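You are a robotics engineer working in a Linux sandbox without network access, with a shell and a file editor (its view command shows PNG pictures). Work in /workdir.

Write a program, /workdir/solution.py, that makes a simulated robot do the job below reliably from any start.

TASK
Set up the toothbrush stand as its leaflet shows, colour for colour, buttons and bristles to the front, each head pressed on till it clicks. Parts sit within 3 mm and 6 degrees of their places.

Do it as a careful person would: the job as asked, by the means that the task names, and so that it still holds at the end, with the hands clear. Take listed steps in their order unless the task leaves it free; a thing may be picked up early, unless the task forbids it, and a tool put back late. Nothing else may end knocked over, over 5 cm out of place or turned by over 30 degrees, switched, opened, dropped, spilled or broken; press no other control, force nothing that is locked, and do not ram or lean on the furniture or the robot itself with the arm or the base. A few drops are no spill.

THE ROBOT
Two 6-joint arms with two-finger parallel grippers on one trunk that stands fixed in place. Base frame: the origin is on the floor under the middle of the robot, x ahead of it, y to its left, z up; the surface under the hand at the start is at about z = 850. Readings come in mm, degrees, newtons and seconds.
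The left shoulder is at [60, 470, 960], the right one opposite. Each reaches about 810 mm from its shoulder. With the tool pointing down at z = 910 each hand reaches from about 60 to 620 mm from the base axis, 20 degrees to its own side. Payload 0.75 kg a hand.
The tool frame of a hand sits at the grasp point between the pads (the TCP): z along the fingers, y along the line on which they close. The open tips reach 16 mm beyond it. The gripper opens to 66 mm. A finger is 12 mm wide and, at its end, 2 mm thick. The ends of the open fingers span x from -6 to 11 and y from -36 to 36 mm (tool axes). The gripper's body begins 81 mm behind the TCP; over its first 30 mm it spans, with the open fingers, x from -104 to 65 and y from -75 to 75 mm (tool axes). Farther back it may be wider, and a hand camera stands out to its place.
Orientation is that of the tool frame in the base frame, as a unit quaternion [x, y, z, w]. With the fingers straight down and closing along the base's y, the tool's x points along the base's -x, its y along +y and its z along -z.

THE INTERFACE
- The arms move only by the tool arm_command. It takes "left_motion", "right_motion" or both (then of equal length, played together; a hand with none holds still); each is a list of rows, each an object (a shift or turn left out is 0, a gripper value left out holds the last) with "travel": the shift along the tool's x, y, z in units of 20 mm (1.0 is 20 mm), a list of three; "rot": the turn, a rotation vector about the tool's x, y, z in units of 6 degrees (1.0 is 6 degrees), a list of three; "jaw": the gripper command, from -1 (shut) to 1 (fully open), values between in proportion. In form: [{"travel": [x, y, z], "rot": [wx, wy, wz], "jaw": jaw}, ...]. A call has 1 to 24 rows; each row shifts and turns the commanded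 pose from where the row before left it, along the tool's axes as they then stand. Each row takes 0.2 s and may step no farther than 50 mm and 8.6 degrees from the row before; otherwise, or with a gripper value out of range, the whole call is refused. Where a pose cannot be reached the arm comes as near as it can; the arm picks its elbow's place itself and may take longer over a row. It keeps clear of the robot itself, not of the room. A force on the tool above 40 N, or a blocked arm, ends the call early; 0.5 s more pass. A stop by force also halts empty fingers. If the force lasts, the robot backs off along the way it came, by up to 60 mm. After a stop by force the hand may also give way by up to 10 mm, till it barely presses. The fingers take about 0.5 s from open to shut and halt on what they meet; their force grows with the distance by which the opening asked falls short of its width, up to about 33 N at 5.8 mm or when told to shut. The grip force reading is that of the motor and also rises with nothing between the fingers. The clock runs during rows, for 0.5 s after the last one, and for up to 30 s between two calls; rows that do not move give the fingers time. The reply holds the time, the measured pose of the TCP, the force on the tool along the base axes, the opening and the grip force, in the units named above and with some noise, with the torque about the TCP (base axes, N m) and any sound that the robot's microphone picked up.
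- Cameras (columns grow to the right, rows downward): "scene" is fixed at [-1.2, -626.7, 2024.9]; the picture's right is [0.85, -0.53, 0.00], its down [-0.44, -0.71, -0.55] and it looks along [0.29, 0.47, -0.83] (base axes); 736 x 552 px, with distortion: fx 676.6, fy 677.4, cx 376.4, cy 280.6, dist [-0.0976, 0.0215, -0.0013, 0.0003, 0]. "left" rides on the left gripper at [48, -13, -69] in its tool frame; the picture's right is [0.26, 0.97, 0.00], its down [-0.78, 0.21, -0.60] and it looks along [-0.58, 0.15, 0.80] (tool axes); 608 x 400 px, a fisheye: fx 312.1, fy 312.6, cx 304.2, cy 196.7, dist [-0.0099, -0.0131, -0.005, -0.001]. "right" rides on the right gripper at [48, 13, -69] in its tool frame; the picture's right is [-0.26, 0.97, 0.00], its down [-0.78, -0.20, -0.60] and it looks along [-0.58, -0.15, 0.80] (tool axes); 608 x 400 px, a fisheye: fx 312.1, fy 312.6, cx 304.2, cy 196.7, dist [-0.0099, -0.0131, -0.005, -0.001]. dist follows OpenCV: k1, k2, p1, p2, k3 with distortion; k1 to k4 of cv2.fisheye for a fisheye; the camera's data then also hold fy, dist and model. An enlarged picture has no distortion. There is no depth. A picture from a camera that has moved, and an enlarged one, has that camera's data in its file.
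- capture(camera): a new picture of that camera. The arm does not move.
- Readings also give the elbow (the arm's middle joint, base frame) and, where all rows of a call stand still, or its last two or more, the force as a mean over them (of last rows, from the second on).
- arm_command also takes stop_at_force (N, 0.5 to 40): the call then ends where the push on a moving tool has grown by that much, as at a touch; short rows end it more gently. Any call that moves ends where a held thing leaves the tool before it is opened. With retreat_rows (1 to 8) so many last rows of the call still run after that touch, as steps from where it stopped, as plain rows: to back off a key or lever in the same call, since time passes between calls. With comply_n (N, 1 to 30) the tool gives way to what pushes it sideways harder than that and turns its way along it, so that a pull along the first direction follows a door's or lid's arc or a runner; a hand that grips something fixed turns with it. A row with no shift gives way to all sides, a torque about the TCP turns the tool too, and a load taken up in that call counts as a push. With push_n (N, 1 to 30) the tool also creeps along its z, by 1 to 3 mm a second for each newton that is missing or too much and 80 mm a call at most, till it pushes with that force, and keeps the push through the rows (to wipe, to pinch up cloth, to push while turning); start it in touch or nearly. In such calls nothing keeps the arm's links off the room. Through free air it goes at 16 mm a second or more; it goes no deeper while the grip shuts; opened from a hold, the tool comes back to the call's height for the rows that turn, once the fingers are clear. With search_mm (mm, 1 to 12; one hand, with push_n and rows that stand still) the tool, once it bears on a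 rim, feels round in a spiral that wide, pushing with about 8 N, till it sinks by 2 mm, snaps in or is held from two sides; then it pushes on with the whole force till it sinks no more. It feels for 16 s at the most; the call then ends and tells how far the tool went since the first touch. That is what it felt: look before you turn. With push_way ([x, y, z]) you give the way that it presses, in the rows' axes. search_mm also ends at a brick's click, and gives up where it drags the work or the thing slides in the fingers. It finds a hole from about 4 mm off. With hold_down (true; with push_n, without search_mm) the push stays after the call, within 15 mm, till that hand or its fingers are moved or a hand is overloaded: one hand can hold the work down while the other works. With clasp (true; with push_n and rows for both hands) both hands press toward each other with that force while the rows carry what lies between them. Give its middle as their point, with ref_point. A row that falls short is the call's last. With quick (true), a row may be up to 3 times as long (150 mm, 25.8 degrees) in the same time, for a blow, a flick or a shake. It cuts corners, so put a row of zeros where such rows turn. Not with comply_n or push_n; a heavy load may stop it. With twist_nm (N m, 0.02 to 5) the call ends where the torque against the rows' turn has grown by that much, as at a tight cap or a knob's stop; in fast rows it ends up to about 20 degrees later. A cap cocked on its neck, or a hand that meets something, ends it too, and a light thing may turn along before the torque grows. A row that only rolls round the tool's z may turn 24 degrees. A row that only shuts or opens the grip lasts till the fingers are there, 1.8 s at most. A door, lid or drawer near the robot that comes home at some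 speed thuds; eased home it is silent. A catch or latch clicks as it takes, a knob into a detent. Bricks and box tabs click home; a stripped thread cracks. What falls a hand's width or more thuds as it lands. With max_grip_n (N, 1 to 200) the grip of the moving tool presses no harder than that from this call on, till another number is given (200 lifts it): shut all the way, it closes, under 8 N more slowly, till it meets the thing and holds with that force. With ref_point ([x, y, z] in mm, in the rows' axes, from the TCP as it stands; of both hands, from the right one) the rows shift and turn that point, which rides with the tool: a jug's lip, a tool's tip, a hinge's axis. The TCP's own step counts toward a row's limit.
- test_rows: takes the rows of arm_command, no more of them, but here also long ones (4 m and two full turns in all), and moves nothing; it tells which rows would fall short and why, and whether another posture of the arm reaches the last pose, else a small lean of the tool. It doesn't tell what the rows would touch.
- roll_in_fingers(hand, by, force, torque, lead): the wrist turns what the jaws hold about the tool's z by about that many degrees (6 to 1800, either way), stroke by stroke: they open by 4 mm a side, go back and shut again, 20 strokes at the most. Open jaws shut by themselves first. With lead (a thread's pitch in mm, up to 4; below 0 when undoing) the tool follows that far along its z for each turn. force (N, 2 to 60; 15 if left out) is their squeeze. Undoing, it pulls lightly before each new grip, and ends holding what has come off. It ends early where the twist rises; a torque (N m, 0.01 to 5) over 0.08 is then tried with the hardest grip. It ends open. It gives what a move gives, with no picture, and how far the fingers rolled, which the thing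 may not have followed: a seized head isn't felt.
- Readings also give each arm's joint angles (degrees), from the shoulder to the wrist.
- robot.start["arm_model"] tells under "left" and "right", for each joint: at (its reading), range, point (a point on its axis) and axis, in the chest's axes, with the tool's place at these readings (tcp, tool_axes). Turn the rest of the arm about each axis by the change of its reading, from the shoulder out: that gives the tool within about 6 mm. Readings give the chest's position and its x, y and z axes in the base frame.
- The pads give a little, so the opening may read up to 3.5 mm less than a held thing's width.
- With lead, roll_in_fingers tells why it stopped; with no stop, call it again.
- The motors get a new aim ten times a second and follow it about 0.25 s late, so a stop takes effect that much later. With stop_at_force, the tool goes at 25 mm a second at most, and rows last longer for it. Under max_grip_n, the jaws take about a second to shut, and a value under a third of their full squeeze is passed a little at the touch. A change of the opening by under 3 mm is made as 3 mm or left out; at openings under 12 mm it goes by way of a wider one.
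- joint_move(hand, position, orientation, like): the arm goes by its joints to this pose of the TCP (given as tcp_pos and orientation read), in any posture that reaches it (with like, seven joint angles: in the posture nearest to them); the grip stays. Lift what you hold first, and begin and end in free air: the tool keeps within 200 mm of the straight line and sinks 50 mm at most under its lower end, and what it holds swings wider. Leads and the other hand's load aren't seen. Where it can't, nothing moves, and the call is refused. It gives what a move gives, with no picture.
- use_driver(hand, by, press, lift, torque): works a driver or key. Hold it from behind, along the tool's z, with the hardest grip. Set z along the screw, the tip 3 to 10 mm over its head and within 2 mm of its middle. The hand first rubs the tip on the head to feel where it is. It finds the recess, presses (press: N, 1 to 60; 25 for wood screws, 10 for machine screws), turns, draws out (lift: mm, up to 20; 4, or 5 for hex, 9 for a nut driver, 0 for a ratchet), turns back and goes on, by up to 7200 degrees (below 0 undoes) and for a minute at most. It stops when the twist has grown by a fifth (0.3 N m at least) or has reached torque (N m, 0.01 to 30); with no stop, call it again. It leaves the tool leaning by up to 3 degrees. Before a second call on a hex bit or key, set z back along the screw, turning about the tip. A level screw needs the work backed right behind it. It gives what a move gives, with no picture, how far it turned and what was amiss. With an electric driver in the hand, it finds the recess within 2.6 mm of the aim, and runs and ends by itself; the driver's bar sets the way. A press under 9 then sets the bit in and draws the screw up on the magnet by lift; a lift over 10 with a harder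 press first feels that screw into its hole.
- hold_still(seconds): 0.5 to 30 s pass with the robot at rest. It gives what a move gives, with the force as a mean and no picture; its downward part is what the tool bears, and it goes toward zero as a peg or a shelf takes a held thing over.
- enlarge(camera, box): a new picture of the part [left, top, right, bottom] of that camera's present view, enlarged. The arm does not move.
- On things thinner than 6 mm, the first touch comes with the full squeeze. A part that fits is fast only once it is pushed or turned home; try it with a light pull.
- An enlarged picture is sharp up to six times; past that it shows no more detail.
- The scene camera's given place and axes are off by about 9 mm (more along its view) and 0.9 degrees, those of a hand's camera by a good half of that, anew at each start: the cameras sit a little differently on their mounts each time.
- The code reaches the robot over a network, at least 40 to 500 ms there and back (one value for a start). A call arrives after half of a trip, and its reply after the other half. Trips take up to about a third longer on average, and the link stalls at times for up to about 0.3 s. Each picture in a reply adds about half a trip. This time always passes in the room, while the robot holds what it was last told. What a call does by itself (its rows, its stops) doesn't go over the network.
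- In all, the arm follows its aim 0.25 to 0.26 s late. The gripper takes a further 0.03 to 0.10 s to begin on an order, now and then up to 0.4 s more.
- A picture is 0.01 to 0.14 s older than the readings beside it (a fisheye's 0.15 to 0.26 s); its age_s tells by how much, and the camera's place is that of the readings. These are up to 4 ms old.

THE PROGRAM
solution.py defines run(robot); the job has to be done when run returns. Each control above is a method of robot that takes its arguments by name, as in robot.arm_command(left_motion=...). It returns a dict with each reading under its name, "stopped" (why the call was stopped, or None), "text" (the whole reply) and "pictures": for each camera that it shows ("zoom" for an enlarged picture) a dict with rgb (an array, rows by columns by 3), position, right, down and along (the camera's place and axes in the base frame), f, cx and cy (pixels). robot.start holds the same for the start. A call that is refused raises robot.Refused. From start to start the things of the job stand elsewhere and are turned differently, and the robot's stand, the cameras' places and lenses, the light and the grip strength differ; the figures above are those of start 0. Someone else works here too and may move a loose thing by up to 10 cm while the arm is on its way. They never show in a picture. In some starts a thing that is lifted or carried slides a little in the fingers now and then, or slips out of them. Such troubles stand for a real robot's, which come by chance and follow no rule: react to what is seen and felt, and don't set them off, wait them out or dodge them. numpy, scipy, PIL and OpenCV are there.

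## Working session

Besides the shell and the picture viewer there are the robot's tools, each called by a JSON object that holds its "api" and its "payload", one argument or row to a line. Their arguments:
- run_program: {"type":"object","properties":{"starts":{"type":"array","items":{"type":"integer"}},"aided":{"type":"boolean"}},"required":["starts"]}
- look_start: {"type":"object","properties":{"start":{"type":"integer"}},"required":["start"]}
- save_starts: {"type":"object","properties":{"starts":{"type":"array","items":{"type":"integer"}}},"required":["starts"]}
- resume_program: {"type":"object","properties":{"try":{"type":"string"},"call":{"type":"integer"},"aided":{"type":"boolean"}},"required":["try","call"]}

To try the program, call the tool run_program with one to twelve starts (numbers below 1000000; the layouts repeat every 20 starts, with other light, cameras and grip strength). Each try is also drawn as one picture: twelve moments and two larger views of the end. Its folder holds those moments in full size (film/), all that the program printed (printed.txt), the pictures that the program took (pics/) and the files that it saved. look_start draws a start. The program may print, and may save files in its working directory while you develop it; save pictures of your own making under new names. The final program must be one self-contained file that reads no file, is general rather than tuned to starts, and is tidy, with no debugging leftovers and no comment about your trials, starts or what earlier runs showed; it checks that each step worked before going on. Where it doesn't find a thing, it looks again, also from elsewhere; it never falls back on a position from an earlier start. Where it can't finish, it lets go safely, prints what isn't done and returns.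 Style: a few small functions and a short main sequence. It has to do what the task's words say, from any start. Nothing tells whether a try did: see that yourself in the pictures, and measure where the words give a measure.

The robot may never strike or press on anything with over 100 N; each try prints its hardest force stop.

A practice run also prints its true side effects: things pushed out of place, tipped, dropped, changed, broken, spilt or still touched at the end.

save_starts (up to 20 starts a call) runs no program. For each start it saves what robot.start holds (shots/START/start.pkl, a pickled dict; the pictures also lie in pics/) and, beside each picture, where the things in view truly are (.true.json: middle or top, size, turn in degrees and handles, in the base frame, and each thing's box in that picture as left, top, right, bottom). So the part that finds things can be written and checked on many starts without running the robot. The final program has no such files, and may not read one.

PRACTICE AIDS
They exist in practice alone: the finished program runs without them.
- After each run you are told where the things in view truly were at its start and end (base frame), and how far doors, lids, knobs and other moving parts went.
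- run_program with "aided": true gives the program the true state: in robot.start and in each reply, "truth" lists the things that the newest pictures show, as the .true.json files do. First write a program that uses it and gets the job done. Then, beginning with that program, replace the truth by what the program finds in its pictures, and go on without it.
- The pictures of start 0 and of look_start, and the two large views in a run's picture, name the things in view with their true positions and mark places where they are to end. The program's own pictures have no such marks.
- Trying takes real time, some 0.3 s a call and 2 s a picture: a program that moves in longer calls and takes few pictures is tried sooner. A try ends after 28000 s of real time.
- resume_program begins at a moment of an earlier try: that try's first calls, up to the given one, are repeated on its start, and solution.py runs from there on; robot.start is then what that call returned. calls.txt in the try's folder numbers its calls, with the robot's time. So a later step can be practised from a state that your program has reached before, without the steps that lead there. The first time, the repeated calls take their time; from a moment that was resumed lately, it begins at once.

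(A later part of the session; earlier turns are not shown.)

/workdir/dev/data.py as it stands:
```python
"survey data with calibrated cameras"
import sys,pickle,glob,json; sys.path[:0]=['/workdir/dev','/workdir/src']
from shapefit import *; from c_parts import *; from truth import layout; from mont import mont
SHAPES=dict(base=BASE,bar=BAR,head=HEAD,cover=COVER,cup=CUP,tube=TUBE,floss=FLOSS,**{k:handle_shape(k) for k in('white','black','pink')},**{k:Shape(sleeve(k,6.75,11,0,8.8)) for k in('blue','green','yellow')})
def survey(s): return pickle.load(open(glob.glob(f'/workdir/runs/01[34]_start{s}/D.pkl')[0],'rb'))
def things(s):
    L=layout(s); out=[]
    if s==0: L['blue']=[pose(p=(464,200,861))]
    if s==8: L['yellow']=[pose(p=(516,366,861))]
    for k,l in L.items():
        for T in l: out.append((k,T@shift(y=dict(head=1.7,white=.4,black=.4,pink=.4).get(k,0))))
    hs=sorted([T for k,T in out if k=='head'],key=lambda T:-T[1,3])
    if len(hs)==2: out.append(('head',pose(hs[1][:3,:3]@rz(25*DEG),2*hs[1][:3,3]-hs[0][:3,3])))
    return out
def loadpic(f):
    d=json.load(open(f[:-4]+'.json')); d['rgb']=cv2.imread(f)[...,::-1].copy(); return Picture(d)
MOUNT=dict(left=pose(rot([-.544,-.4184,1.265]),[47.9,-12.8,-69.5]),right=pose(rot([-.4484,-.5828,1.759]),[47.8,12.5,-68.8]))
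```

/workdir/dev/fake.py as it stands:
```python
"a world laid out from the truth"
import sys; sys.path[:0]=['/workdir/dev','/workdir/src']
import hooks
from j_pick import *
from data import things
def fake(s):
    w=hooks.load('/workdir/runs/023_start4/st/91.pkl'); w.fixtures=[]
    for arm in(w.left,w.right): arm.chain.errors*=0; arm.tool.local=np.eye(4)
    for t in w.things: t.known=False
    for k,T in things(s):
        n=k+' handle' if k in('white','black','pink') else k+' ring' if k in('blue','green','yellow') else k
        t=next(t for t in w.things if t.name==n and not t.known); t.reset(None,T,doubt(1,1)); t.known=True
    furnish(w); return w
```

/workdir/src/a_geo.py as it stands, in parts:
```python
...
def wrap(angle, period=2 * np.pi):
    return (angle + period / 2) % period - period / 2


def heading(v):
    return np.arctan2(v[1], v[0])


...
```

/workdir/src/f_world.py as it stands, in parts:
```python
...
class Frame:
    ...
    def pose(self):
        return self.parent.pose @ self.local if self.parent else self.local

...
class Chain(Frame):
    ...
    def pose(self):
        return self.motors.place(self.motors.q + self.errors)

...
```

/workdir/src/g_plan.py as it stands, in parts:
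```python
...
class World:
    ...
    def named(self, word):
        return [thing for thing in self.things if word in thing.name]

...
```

View /workdir/tmp/m.png

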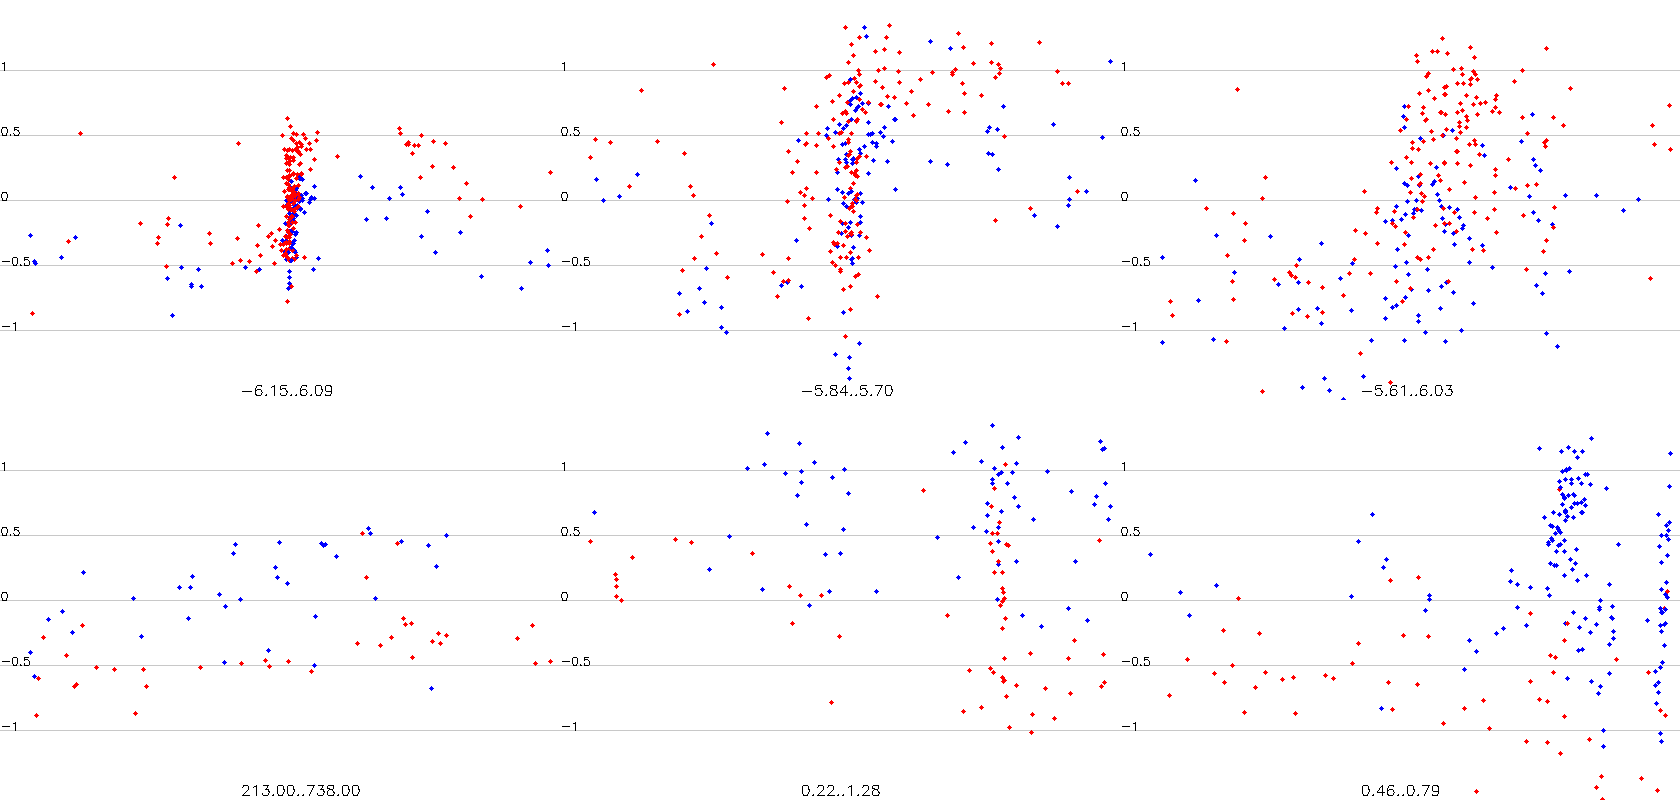

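```bash
cd /workdir; ls runs/026*/ ; cat runs/026*/solution.py 2>/dev/null | head -60; grep -vE "view" runs/026*/log.txt | cut -c1-170 | head -50
```

```text
calls.txt
film
film.png
log.pkl
log.txt
ov
pics
printed.txt
solution.py
st
import os; os.environ['OMP_NUM_THREADS']=os.environ['OPENBLAS_NUM_THREADS']='1'
import sys; sys.path[:0]=['/workdir/dev','/workdir/src']
import hooks
from i_base import *
def run(robot):
    w=hooks.restore(robot,'/workdir/runs/023_start4/st/v50.pkl'); see_base(w,w.right); w.park(w.right)
    base=w.base; arm=w.left; tilt=25*DEG
    def hold(lead=0): return pose(rz(lead*DEG),(*FLOSS_AT,DECK+1.5))@aimed((0,0,0),np.pi,tilt)@shift(-7.2,0,-16.5)
    def hold(lead=0): return pose(rz(lead*DEG),(*FLOSS_AT,DECK+1.5))@aimed((0,0,0),np.pi,tilt)@shift(-7.2,0,-16.5)
    w.move(arm,shift(z=45)@base.pose@hold()); arm.jaws(40)
    for h in(16,0): w.look(arm); arm.settle(shift(z=h)@base.pose@hold(),1.2,3)
    arm.jaws(0); note('width',arm.width); note('mark',w,'held')
    B=base.pose
    steps=[(0,l) for l in(5,10,15,20)]+[(a,min(20+a/2,32)) for a in range(4,64,4)]
    for k in range(0,len(steps),3):
        path=[arm.joints(B@pose(rz(a*DEG))@hold(l)) for a,l in steps[k:k+3]]
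        ok=arm.follow(path,0.0,False); a,l=steps[k:k+3][-1]
        base.loosen((5,5,0),(0,0,10)); v=w.look(arm); R=inv(base.pose)@arm.tool.pose
        note('base',v.seen[base],base.pose[:3,3],'turned %.0f plan'%(heading((inv(B)@base.pose)[:,0])/DEG),a,l,'play %.0f'%(wrap(heading(R[:,1])+np.pi/2)/DEG),'tips',apply(R,[(2.3,arm.width/2,16.5),(2.3,-arm.width/2,16.5)]).ravel(),'strain %.1f'%strain(arm.q))
        if not ok: break
    arm.jaws(50)
[51]   go [ 344.  -96. 1101.] miss [ 1.6 -1.  -3.3] dq [-0.31  0.51 -0.21  0.19  0.45 -0.01] F [1. 1. 0.] w 66.1 
[53]   go [ 255. -487. 1190.] miss [-1.3  1.   2.3] dq [ 0.69 -0.21 -0.36 -0.47  0.26  0.32] F [-0. -1.  0.] w 66.1 
[55]   go [365.  45. 936.] miss [ 1.   1.  -1.4] dq [ 0.15  0.14  0.02 -0.03  0.03  0.09] F [ 1. -1.  3.] w 66.1 
[58]   go [366.  47. 907.] miss [-0.3 -0.2 -0.8] dq [-0.09  0.16 -0.14  0.15  0.21 -0.56] F [ 1. -0.  2.] w 39.9 
[60]   go [366.  47. 891.] miss [-1.3  0.4 -0.4] dq [-0.04 -0.22  0.51 -0.14 -0.48  0.03] F [ 1. -0.  2.] w 39.9 
[61]   go [366.  47. 891.] miss [-0.8  0.3 -1.1] dq [ 0.02  0.07  0.03 -0.34  0.12  0.35] F [-3.  4.  1.] w 39.9 
[62]   go [366.  47. 891.] miss [-0.   0.3 -0.3] dq [-0.02 -0.01  0.08  0.17 -0.05  0.01] F [ 1.  0. -1.] w 39.9 
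[63] width 25.9
[63] MARK held cpu 2
[64]   go [366.  47. 891.] miss [-3.6 -2.1 -0.4] dq [-0.44 -0.09  0.26  0.03 -0.29  1.53] F [-3.  6.  1.] w 28.7 contact
[65] base True [403.7 -25.2 850. ] turned 3 plan 0 15 play 10 tips [ 72.6 -44.9  25.5  67.4 -16.7  25.2] strain 0.0
[66]   go [355.  41. 891.] miss [-2.4 -0.8 -0.6] dq [-0.35 -0.19  0.55  0.45 -0.51  0.92] F [-1.  4.  0.] w 33.9 contact
[67] base True [402.1 -24.2 850. ] turned 9 plan 8 24.0 play 22 tips [ 76.2 -46.9  25.   63.7 -15.4  24.7] strain 0.0
[68]   go [342.  30. 891.] miss [-1.4 -0.3  0.1] dq [-0.19 -0.27  0.5   0.23 -0.45  1.58] F [-2.  6.  0.] w 38.5 contact
[69] base True [401.1 -24.5 850. ] turned 20 plan 20 30.0 play 28 tips [ 78.5 -48.8  25.8  60.3 -14.9  25.5] strain 0.0
[70]   go [332.  16. 891.] miss [-1.6 -0.7  1. ] dq [-0.2  -0.25  0.26  0.04 -0.19  1.55] F [-2.  5. -0.] w 39.9 contact
[71] base True [400.2 -25.5 850. ] turned 32 plan 32 32 play 31 tips [ 79.3 -49.3  26.7  59.  -14.9  26.4] strain 0.0
[72]   go [324.   0. 891.] miss [-1.6 -0.8  2.1] dq [-0.27 -0.17 -0.02  0.23  0.16  1.6 ] F [-3.  8.  2.] w 40.6 contact
[73] base True [399.9 -27.2 850. ] turned 42 plan 44 32 play 32 tips [ 80.  -48.5  27.6  58.5 -14.   27.2] strain 0.0
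[74]   go [320. -16. 891.] miss [-0.8  1.3  4.2] dq [-0.03 -1.53  2.08 -0.09 -1.03  1.17] F [-3. 10.  3.] w 40.9 contact
[75] base True [400.8 -27.3 850. ] turned 54 plan 56 32 play 33 tips [ 80.5 -49.5  28.5  58.5 -15.   28.3] strain 0.5
[76] !! arm_command stopped in row 2 (left hand): the held thing left the tool; the commanded pose is now the measured one
[77] rest [ 0.  -0.   1.8]
[77]   go [319. -22. 892.] miss [-1.3  1.6  3.1] dq [-0.17 -1.31  2.08  0.23 -0.59 -0.07] F [-0. -3.  0.] w 0.0 contact
[78] base True [400.7 -28.2 849.9] turned 55 plan 60 32 play 37 tips [ 71.1 -29.6  29.8  71.1 -29.6  29.8] strain 1.1
```

```bash
cd /workdir; export OMP_NUM_THREADS=1; python - <<'E'
import sys; sys.path[:0]=['/workdir/dev','/workdir/src']
import hooks
from fake import *
for s in range(20):
    w=fake(s); b=w.base.pose; hs=[t.pose[:3,3] for t in w.named('handle')]; bar=w.named('bar')[0].pose
    R=[t.pose[:3,3] for t in w.things if t.known and t.name in('cup','tube','floss','cover','head')]
    print(s,'base',b[:2,3].round(),round(heading(b[:,0])/DEG),'turn',round(wrap(-np.pi/2-heading(b[:,0]))/DEG),'hx',round(w.site[0]+30),'gap',round(2*w.site[1]-min(h[1] for h in hs)+46),round(min(h[1] for h in hs)-46),'bar',bar[:3,3].round(),round(heading(bar[:,0])/DEG),'Rmax y',np.round(max(R,key=lambda p:p[1])))
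E
```

```text
0 base [383.  60.] 175 turn 95 hx 393 gap -161 159 bar [320. 288. 855.] -94 Rmax y [ 298. -203.  855.]
1 base [393.  -8.] 17 turn -107 hx 389 gap -183 138 bar [316. 264. 855.] -92 Rmax y [ 307. -225.  855.]
2 base [453.  38.] -6 turn -84 hx 485 gap -76 264 bar [411. 382. 855.] -85 Rmax y [ 532. -104.  855.]
3 base [438. -42.] 163 turn 107 hx 434 gap -230 109 bar [360. 235. 855.] -92 Rmax y [ 368. -272.  855.]
4 base [444.  -1.] 111 turn 159 hx 434 gap -189 159 bar [360. 281. 855.] -89 Rmax y [ 545. -213.  855.]
5 base [387.  44.] 59 turn -149 hx 389 gap -130 217 bar [317. 349. 855.] -96 Rmax y [ 336. -172.  855.]
6 base [446.  58.] -180 turn 90 hx 443 gap -182 171 bar [369. 292. 855.] -88 Rmax y [ 502. -217.  855.]
7 base [496. -10.] -143 turn 53 hx 489 gap -166 139 bar [416. 268. 855.] -94 Rmax y [ 472. -197.  855.]
8 base [456.  -4.] 15 turn -105 hx 441 gap -129 183 bar [367. 306. 855.] -89 Rmax y [ 535. -152.  855.]
9 base [451.  47.] 171 turn 99 hx 431 gap -130 188 bar [357. 309. 855.] -88 Rmax y [ 368. -172.  855.]
10 base [523.  18.] 92 turn 178 hx 442 gap -169 156 bar [381.  32. 850.] 72 Rmax y [ 372. -211.  855.]
11 base [466.  63.] -93 turn 3 hx 394 gap -95 262 bar [320. 119. 850.] 101 Rmax y [ 432. -128.  855.]
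12 base [390.  86.] 10 turn -100 hx 394 gap -130 216 bar [314. 315. 855.] 92 Rmax y [ 356. -152.  855.]
13 base [429. -38.] -27 turn -63 hx 437 gap -181 156 bar [364. 283. 855.] -92 Rmax y [ 375. -223.  855.]
14 base [437.  -2.] 12 turn -102 hx 435 gap -130 221 bar [361. 347. 855.] -91 Rmax y [ 440. -159.  855.]
15 base [422. -93.] -59 turn -31 hx 389 gap -280 69 bar [316. 196. 855.] -93 Rmax y [ 403. -308.  855.]
16 base [384.  -4.] 16 turn -106 hx 393 gap -117 188 bar [318. 328. 855.] -82 Rmax y [ 402. -148.  855.]
17 base [425. -14.] 109 turn 161 hx 434 gap -168 149 bar [361. 277. 855.] -93 Rmax y [ 374. -210.  855.]
18 base [377.  19.] 162 turn 108 hx 396 gap -204 162 bar [321. 285. 855.] -89 Rmax y [ 445. -233.  855.]
19 base [443.  54.] 81 turn -171 hx 435 gap -130 214 bar [361. 336. 855.] -89 Rmax y [ 368. -172.  855.]
```

```bash
cd /workdir; wc -l src/*.py dev/*.py; cat src/a_geo.py src/b_solid.py
```

```text
   90 src/a_geo.py
  121 src/b_solid.py
   77 src/c_parts.py
  245 src/d_see.py
   93 src/e_arm.py
  317 src/f_world.py
  130 src/g_plan.py
   64 src/h_survey.py
   70 src/i_base.py
  230 src/j_pick.py
   17 dev/data.py
   13 dev/fake.py
   81 dev/hooks.py
   54 dev/kin.py
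   28 dev/models.py
   17 dev/plot.py
   19 dev/rec.py
   53 dev/shapefit.py
   14 dev/truth.py
 1733 total
import contextlib
import functools
import itertools

import cv2
import numpy as np
from scipy.linalg import block_diag
from scipy.spatial import ConvexHull
from scipy.spatial.transform import Rotation

DEG = np.pi / 180
UP = np.array([0.0, 0.0, 1.0])
TABLE = 850.0


# ---------------------------------------------------------------- poses

def rot(vector):
    return cv2.Rodrigues(np.asarray(vector, float))[0]


def ry(a):
    c, s = np.cos(a), np.sin(a)
    return np.array([[c, 0, s], [0, 1, 0], [-s, 0, c]])


def rz(a):
    c, s = np.cos(a), np.sin(a)
    return np.array([[c, -s, 0], [s, c, 0], [0, 0, 1]])


def rotvec(T):
    return Rotation.from_matrix(T[:3, :3]).as_rotvec()


def pose(R=np.eye(3), p=(0, 0, 0)):
    T = np.eye(4)
    T[:3, :3], T[:3, 3] = R, p
    return T


def shift(x=0.0, y=0.0, z=0.0):
    return pose(p=(x, y, z))


def inv(T):
    return pose(T[:3, :3].T, -T[:3, :3].T @ T[:3, 3])


def apply(T, points):
    return np.asarray(points, float) @ T[:3, :3].T + T[:3, 3]


def nudged(T, d):
    """T shifted by d[:3] and turned by d[3:], both in its own axes."""
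    return T @ pose(rot(d[3:]), d[:3])


def offset(A, B):
    """The nudge that takes A to B."""
    D = inv(A) @ B
    return np.r_[D[:3, 3], rotvec(D)]


def adjoint(T):
    """The matrix that restates a nudge of the frame T in the axes that T is given in."""
    R = T[:3, :3]
    return np.block([[R, np.cross(T[:3, 3], R.T).T], [np.zeros((3, 3)), R]])


def root(cov):
    values, vectors = np.linalg.eigh(cov)
    return vectors * np.sqrt(values.clip(1e-14))


def norm(v):
    return np.linalg.norm(v, axis=-1)


def wrap(angle, period=2 * np.pi):
    return (angle + period / 2) % period - period / 2


def heading(v):
    return np.arctan2(v[1], v[0])


def lean(T):
    return np.arccos(np.clip(T[2, 2], -1, 1))

from a_geo import *  # DEV

# ---------------------------------------------------------------- solids

TONES = {  # log brightness, red against green, blue against yellow
    "teal": (4.95, -0.49, 0.2), "white": (5.35, 0.04, -0.09), "cream": (5.3, 0.05, -0.12), "grey": (4.95, 0.08, -0.15),
    "steel": (4.9, 0.1, -0.18), "black": (4.0, 0.08, -0.11), "yellow": (5.2, 0.13, -0.76), "pink": (5.15, 0.34, -0.12),
    "green": (4.85, -0.4, -0.3), "blue": (4.69, -0.26, 0.49), "slate": (4.9, -0.25, 0.18), "orange": (5.0, 0.35, -0.9),
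    "mint": (4.7, -0.6, 0.0), "purple": (4.8, 0.3, 0.3), "button": (4.7, 0.04, -0.06), "bristle": (4.9, -0.28, 0.3)}


class Solid:
    """The convex hull of some points, less any convex hollows. One without a colour only blocks and hides."""

    def __init__(self, points, colour="", holes=(), creases=True):
        self.points, self.colour = np.array(points, float), colour
        self.holes = [Solid(h, colour) for h in holes]
        hull = ConvexHull(self.points)
        faces = hull.equations
        self.planes = np.unique(faces.round(6), axis=0)
        self.middle = (self.points.min(0) + self.points.max(0)) / 2
        self.radius = norm(self.points - self.middle).max()
        a, b = np.repeat(np.arange(len(faces)), 3), hull.neighbors.ravel()
        bend = (faces[a, :3] * faces[b, :3]).sum(1)
        real = (a < b) & (bend < 0.999999)
        self.ends = hull.simplices[:, [[1, 2], [2, 0], [0, 1]]].reshape(-1, 2)[real]
        self.sides = np.stack([faces[a[real]], faces[b[real]]], 1)
        self.sharp = (bend[real] < 0.6) & creases
        self.round = len(self.points) > 8 and np.allclose(np.cov(self.points[:, :2].T), self.points[:, 0] @ self.points[:, 0] / (len(self.points) - 1) * np.eye(2))
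        self.facets, self.normals = self.points[hull.simplices], faces[:, :3]

    def skin(self, count):
        """Points spread over the surface, with their normals."""
        a, b, c = self.facets.transpose(1, 0, 2)
        area = np.cumsum(norm(np.cross(b - a, c - a)))
        i = np.searchsorted(area, (np.arange(count) + 0.5) / count * area[-1])
        mix = np.random.default_rng(0).dirichlet((1, 1, 1), count)
        return np.einsum("nk,nkj->nj", mix, self.facets[i]), self.normals[i]

    def span(self, starts, rays, grow):
        """The stretch of each ray that lies in the hull."""
        gap = starts @ self.planes[:, :3].T + self.planes[:, 3] - grow
        rate = rays @ self.planes[:, :3].T + 1e-12
        t = -gap / rate
        return np.where(rate < 0, t, 0).max(1).clip(0), np.where(rate > 0, t, 1).min(1).clip(None, 1)

    def hides(self, starts, rays, grow):
        t = (((self.middle - starts) * rays).sum(1) / (rays * rays).sum(1)).clip(0, 1)
        hit = norm(starts + t[:, None] * rays - self.middle) < self.radius + grow
        if hit.any():
            starts, rays = starts[hit], rays[hit]
            enter, leave = self.span(starts, rays, grow)
            solid = leave > enter
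            for hole in self.holes:
                first, last = hole.span(starts, rays, 0.05 - min(grow, 0))
                solid &= (first > enter) | (last < leave)
            hit[hit] = solid
        return hit

    def distance(self, points):
        gap = (points @ self.planes[:, :3].T + self.planes[:, 3]).max(-1)
        for hole in self.holes:
            gap = np.maximum(gap, 0.01 - hole.distance(points))
        return gap


class Shape:
    """A rigid thing made of solids."""

    def __init__(self, *solids):
        self.solids = solids
        self.points = np.vstack([s.points for s in solids])
        self.low, self.high = self.points.min(0), self.points.max(0)
        self.middle = (self.low + self.high) / 2
        self.radius = norm(self.points - self.middle).max()
        parts = [(s, 1) for s in solids] + [(h, -1) for s in solids for h in s.holes]
        self.ends = np.vstack([s.points[s.ends] for s, _ in parts])
        self.sides = np.vstack([s.sides for s, _ in parts])
        self.sharp = np.hstack([s.sharp for s, _ in parts])
        self.outer = np.hstack([np.full(len(s.ends), sign > 0) for s, sign in parts])
        self.round = np.hstack([np.full(len(s.ends), s.round) for s, _ in parts])
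        self.painted = np.hstack([np.full(len(s.ends), s.colour != "") for s, _ in parts])
        self.tones = np.vstack([np.tile(TONES.get(s.colour, (0, 0, 0)), (len(s.ends), 1)) for s, _ in parts])

    def paint(self):
        """Points on the open surface, with their normals and tones."""
        parts = []
        for solid in self.solids:
            points, normals = solid.skin(200)
            free = np.flatnonzero(self.distance(points) > -0.005)
            free = free[solid.distance(points[free]) < 0.005]
            free = free[np.linspace(0, len(free) - 1, 40 if solid is self.solids[0] else 10).astype(int)]
            parts.append((points[free], normals[free], np.tile(TONES[solid.colour], (len(free), 1))))
        return [np.vstack(p) for p in zip(*parts)]

    def hides(self, points, eye, grow=-0.12):
        hidden = np.zeros(len(points), bool)
        for solid in self.solids:
            hidden |= solid.hides(points, eye - points, grow)
        return hidden

    def distance(self, points):
        return np.min([s.distance(points) for s in self.solids], 0)


def lathe(*profile, at=(0, 0), n=36):
    """Points of a turned body; the profile lists (radius, height)."""
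    a = np.arange(n) * 2 * np.pi / n
    return np.vstack([np.c_[at[0] + r * np.cos(a), at[1] + r * np.sin(a), np.full(n, z)] for r, z in profile])


def block(x, y, z0, z1, at=(0, 0), fillet=0.0):
    """Points of a box with half sizes x and y."""
    signs = np.array(list(itertools.product((-1, 1), repeat=3)))
    corners = signs * (np.array([x, y, (z1 - z0) / 2]) - fillet) + (*at, (z0 + z1) / 2)
    if not fillet:
        return corners
    arc = np.array([v for v in itertools.product(range(4), repeat=3) if sum(v) == 3])
    return (corners[:, None] + fillet * signs[:, None] * arc / norm(arc)[:, None]).reshape(-1, 3)
```

```bash
cd /workdir; cat src/c_parts.py
```

```text
from b_solid import *  # DEV

# ---------------------------------------------------------------- the kit (mm; z up from the foot, front towards -y)

def turned(colour, *profile, **options):
    return Solid(lathe(*profile, **options), colour, creases=False)


def sleeve(colour, inner, outer, z0, z1, at=(0, 0)):
    return Solid(lathe((outer, z0), (outer, z1), at=at), colour, [lathe((inner, z0), (inner, z1), at=at)])


def fence(x, y, wall, z1, at):
    return Solid(block(x + wall, y + wall, DECK, z1, at), "grey", [block(x, y, DECK, z1, at)])


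def oval(x, y, z):
    return lathe((1, z)) * (x, y, 1)


def handle_shape(colour):
    button = [(x, -y, z) for x, z, _ in lathe((5.05, 0), at=(0, 98), n=20) for y in (np.sqrt(14 ** 2 - x ** 2), 14.7)]
    return Shape(Solid(lathe((13, 0), (13.9, 0.9), (13.9, 123.5), (11, 136)), colour),
                 turned(colour, (6.45, 136), (6.45, 144.1), (5.55, 145)),
                 turned("steel", (2.15, 145), (2.15, 164.3), (1.55, 164.9), n=16),
                 Solid(button, "button", creases=False))


def finger(side, rear):
    """The end of a finger, or all of it, when the jaws are shut."""
    sections = [(16.5, -2.6, 7.2, 0, 1.6), (-30, -19.4, 16.1, 4.6, 22.5)]
    if rear:
        sections = [(-27, -18.8, 16, 4, 21.7), (-45, -27, 27, 5.5, 26), (-55, -30, 28, 6, 26), (-78, -24, 21, 6, 26)]
    return np.array([(x, side * y, z) for z, x0, x1, y0, y1 in sections for x in (x0, x1) for y in (y0, y1)])


@functools.lru_cache(8)
def jaws_shape(width):
    return Shape(*[Solid(finger(side, rear) + (0, side * width / 2, 0), "" if rear else "black", creases=False)
                   for side in (1, -1) for rear in (False, True)])


BOXES = [((-38, -76, -100), (20, 76, -71), 12), ((10, -25, -108), (34, 25, -86), 10), ((30, -22, -92), (65, 22, -69), 9),
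         ((-104, -22, -140), (-40, 22, -90), 14), ((-38, -40, -135), (20, 40, -100), 16), ((-32, -32, -225), (32, 32, -135), 24)]
PALM = Shape(*[Solid(list(itertools.product(*zip(low, high)))) for low, high, _ in BOXES])
DECK = 22.0
ROW, CUP_AT, TUBE_AT, FLOSS_AT = (0, 27.9), (-78, -28.9), (0, -30), (75, -30)
BASE = Shape(Solid(block(120, 60, 1.8, DECK, fillet=4.3), "cream", creases=False),
             fence(96.05, 23.1, 2.75, 26.3, ROW), fence(22.1, 10.1, 2.65, 33.4, FLOSS_AT),
             sleeve("grey", 25, 28, DECK, 29.7, CUP_AT), sleeve("grey", 16.6, 19.8, DECK, 37.5, TUBE_AT),
             *[turned("grey", (3.95, DECK), (3.95, 28.5), (3.15, 29.3), at=(x, ROW[1]), n=20) for x in (-65, 0, 65)])
BAR = Shape(Solid(block(95, 22, 0, 18), "teal", [lathe((14.45, 0), (14.45, 18), at=(x, 0)) for x in (-65, 0, 65)]))
HEAD = Shape(turned("white", (7.65, 0), (7.65, 20.9), (4.05, 36)), turned("white", (3.65, 36), (3.65, 57), n=20),
             Solid(block(6.1, 3.1, 54.8, 76, (0, 0.55), 2.5), "white", creases=False),
             Solid(block(4.8, 4.5, 57.1, 74.3, (0, -6.5)), "white", creases=False),
             Solid(block(1.6, 4.6, 56.9, 74.5, (0, -6.6)), "bristle", creases=False))
COVER = Shape(Solid(block(10.3, 10.3, 0, 23.7), "slate", creases=False))
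CUP = Shape(Solid(lathe((24, 0), (28, 80), n=48), "orange", [lathe((21.3, 3), (25.2, 80), n=48)]))
TUBE = Shape(turned("mint", (16, 0), (16, 19.1)), Solid(oval(15.4, 15.4, 19.1).tolist() + oval(15.4, 15.4, 24.9).tolist(), "white"),
             Solid(np.vstack([oval(15.4, 15.4, 24.9), oval(19.7, 9.8, 69.2)]), "mint"),
             Solid(np.vstack([oval(19.7, 9.8, 69.2), oval(23.6, 0.8, 124)]), "white"))
FLOSS = Shape(Solid(block(20.9, 9, 0, 48, fillet=4.9), "purple", creases=False))
COLLAR = Shape(Solid(lathe((18, 0), (18, 21), n=12)))
LEAFLET = Shape(Solid([(x, y, z) for x, z in ((0, 0), (0, 10), (110, 330), (200, 330), (200, 0)) for y in (-240, 240)]))


class Kind:
    """A sort of part: its shape, the turn after which it looks the same (0 if any), and how finely to try turns."""

    def __init__(self, shape, period, tries, level=TABLE + 4):
        self.shape, self.period, self.tries, self.level = shape, period * DEG, tries, level


KINDS = {"base": Kind(BASE, 360, 48, TABLE), "bar": Kind(BAR, 180, 15), "cup": Kind(CUP, 0, 1),
         "tube": Kind(TUBE, 180, 6), "floss": Kind(FLOSS, 180, 6), "cover": Kind(COVER, 90, 3), "head": Kind(HEAD, 360, 6),
         **{f"{c} handle": Kind(handle_shape(c), 360, 1) for c in ("white", "black", "pink")},
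         **{f"{c} ring": Kind(Shape(sleeve(c, 6.75, 11, 0, 8.8)), 0, 1, TABLE + 10) for c in ("blue", "yellow", "green")}}
```

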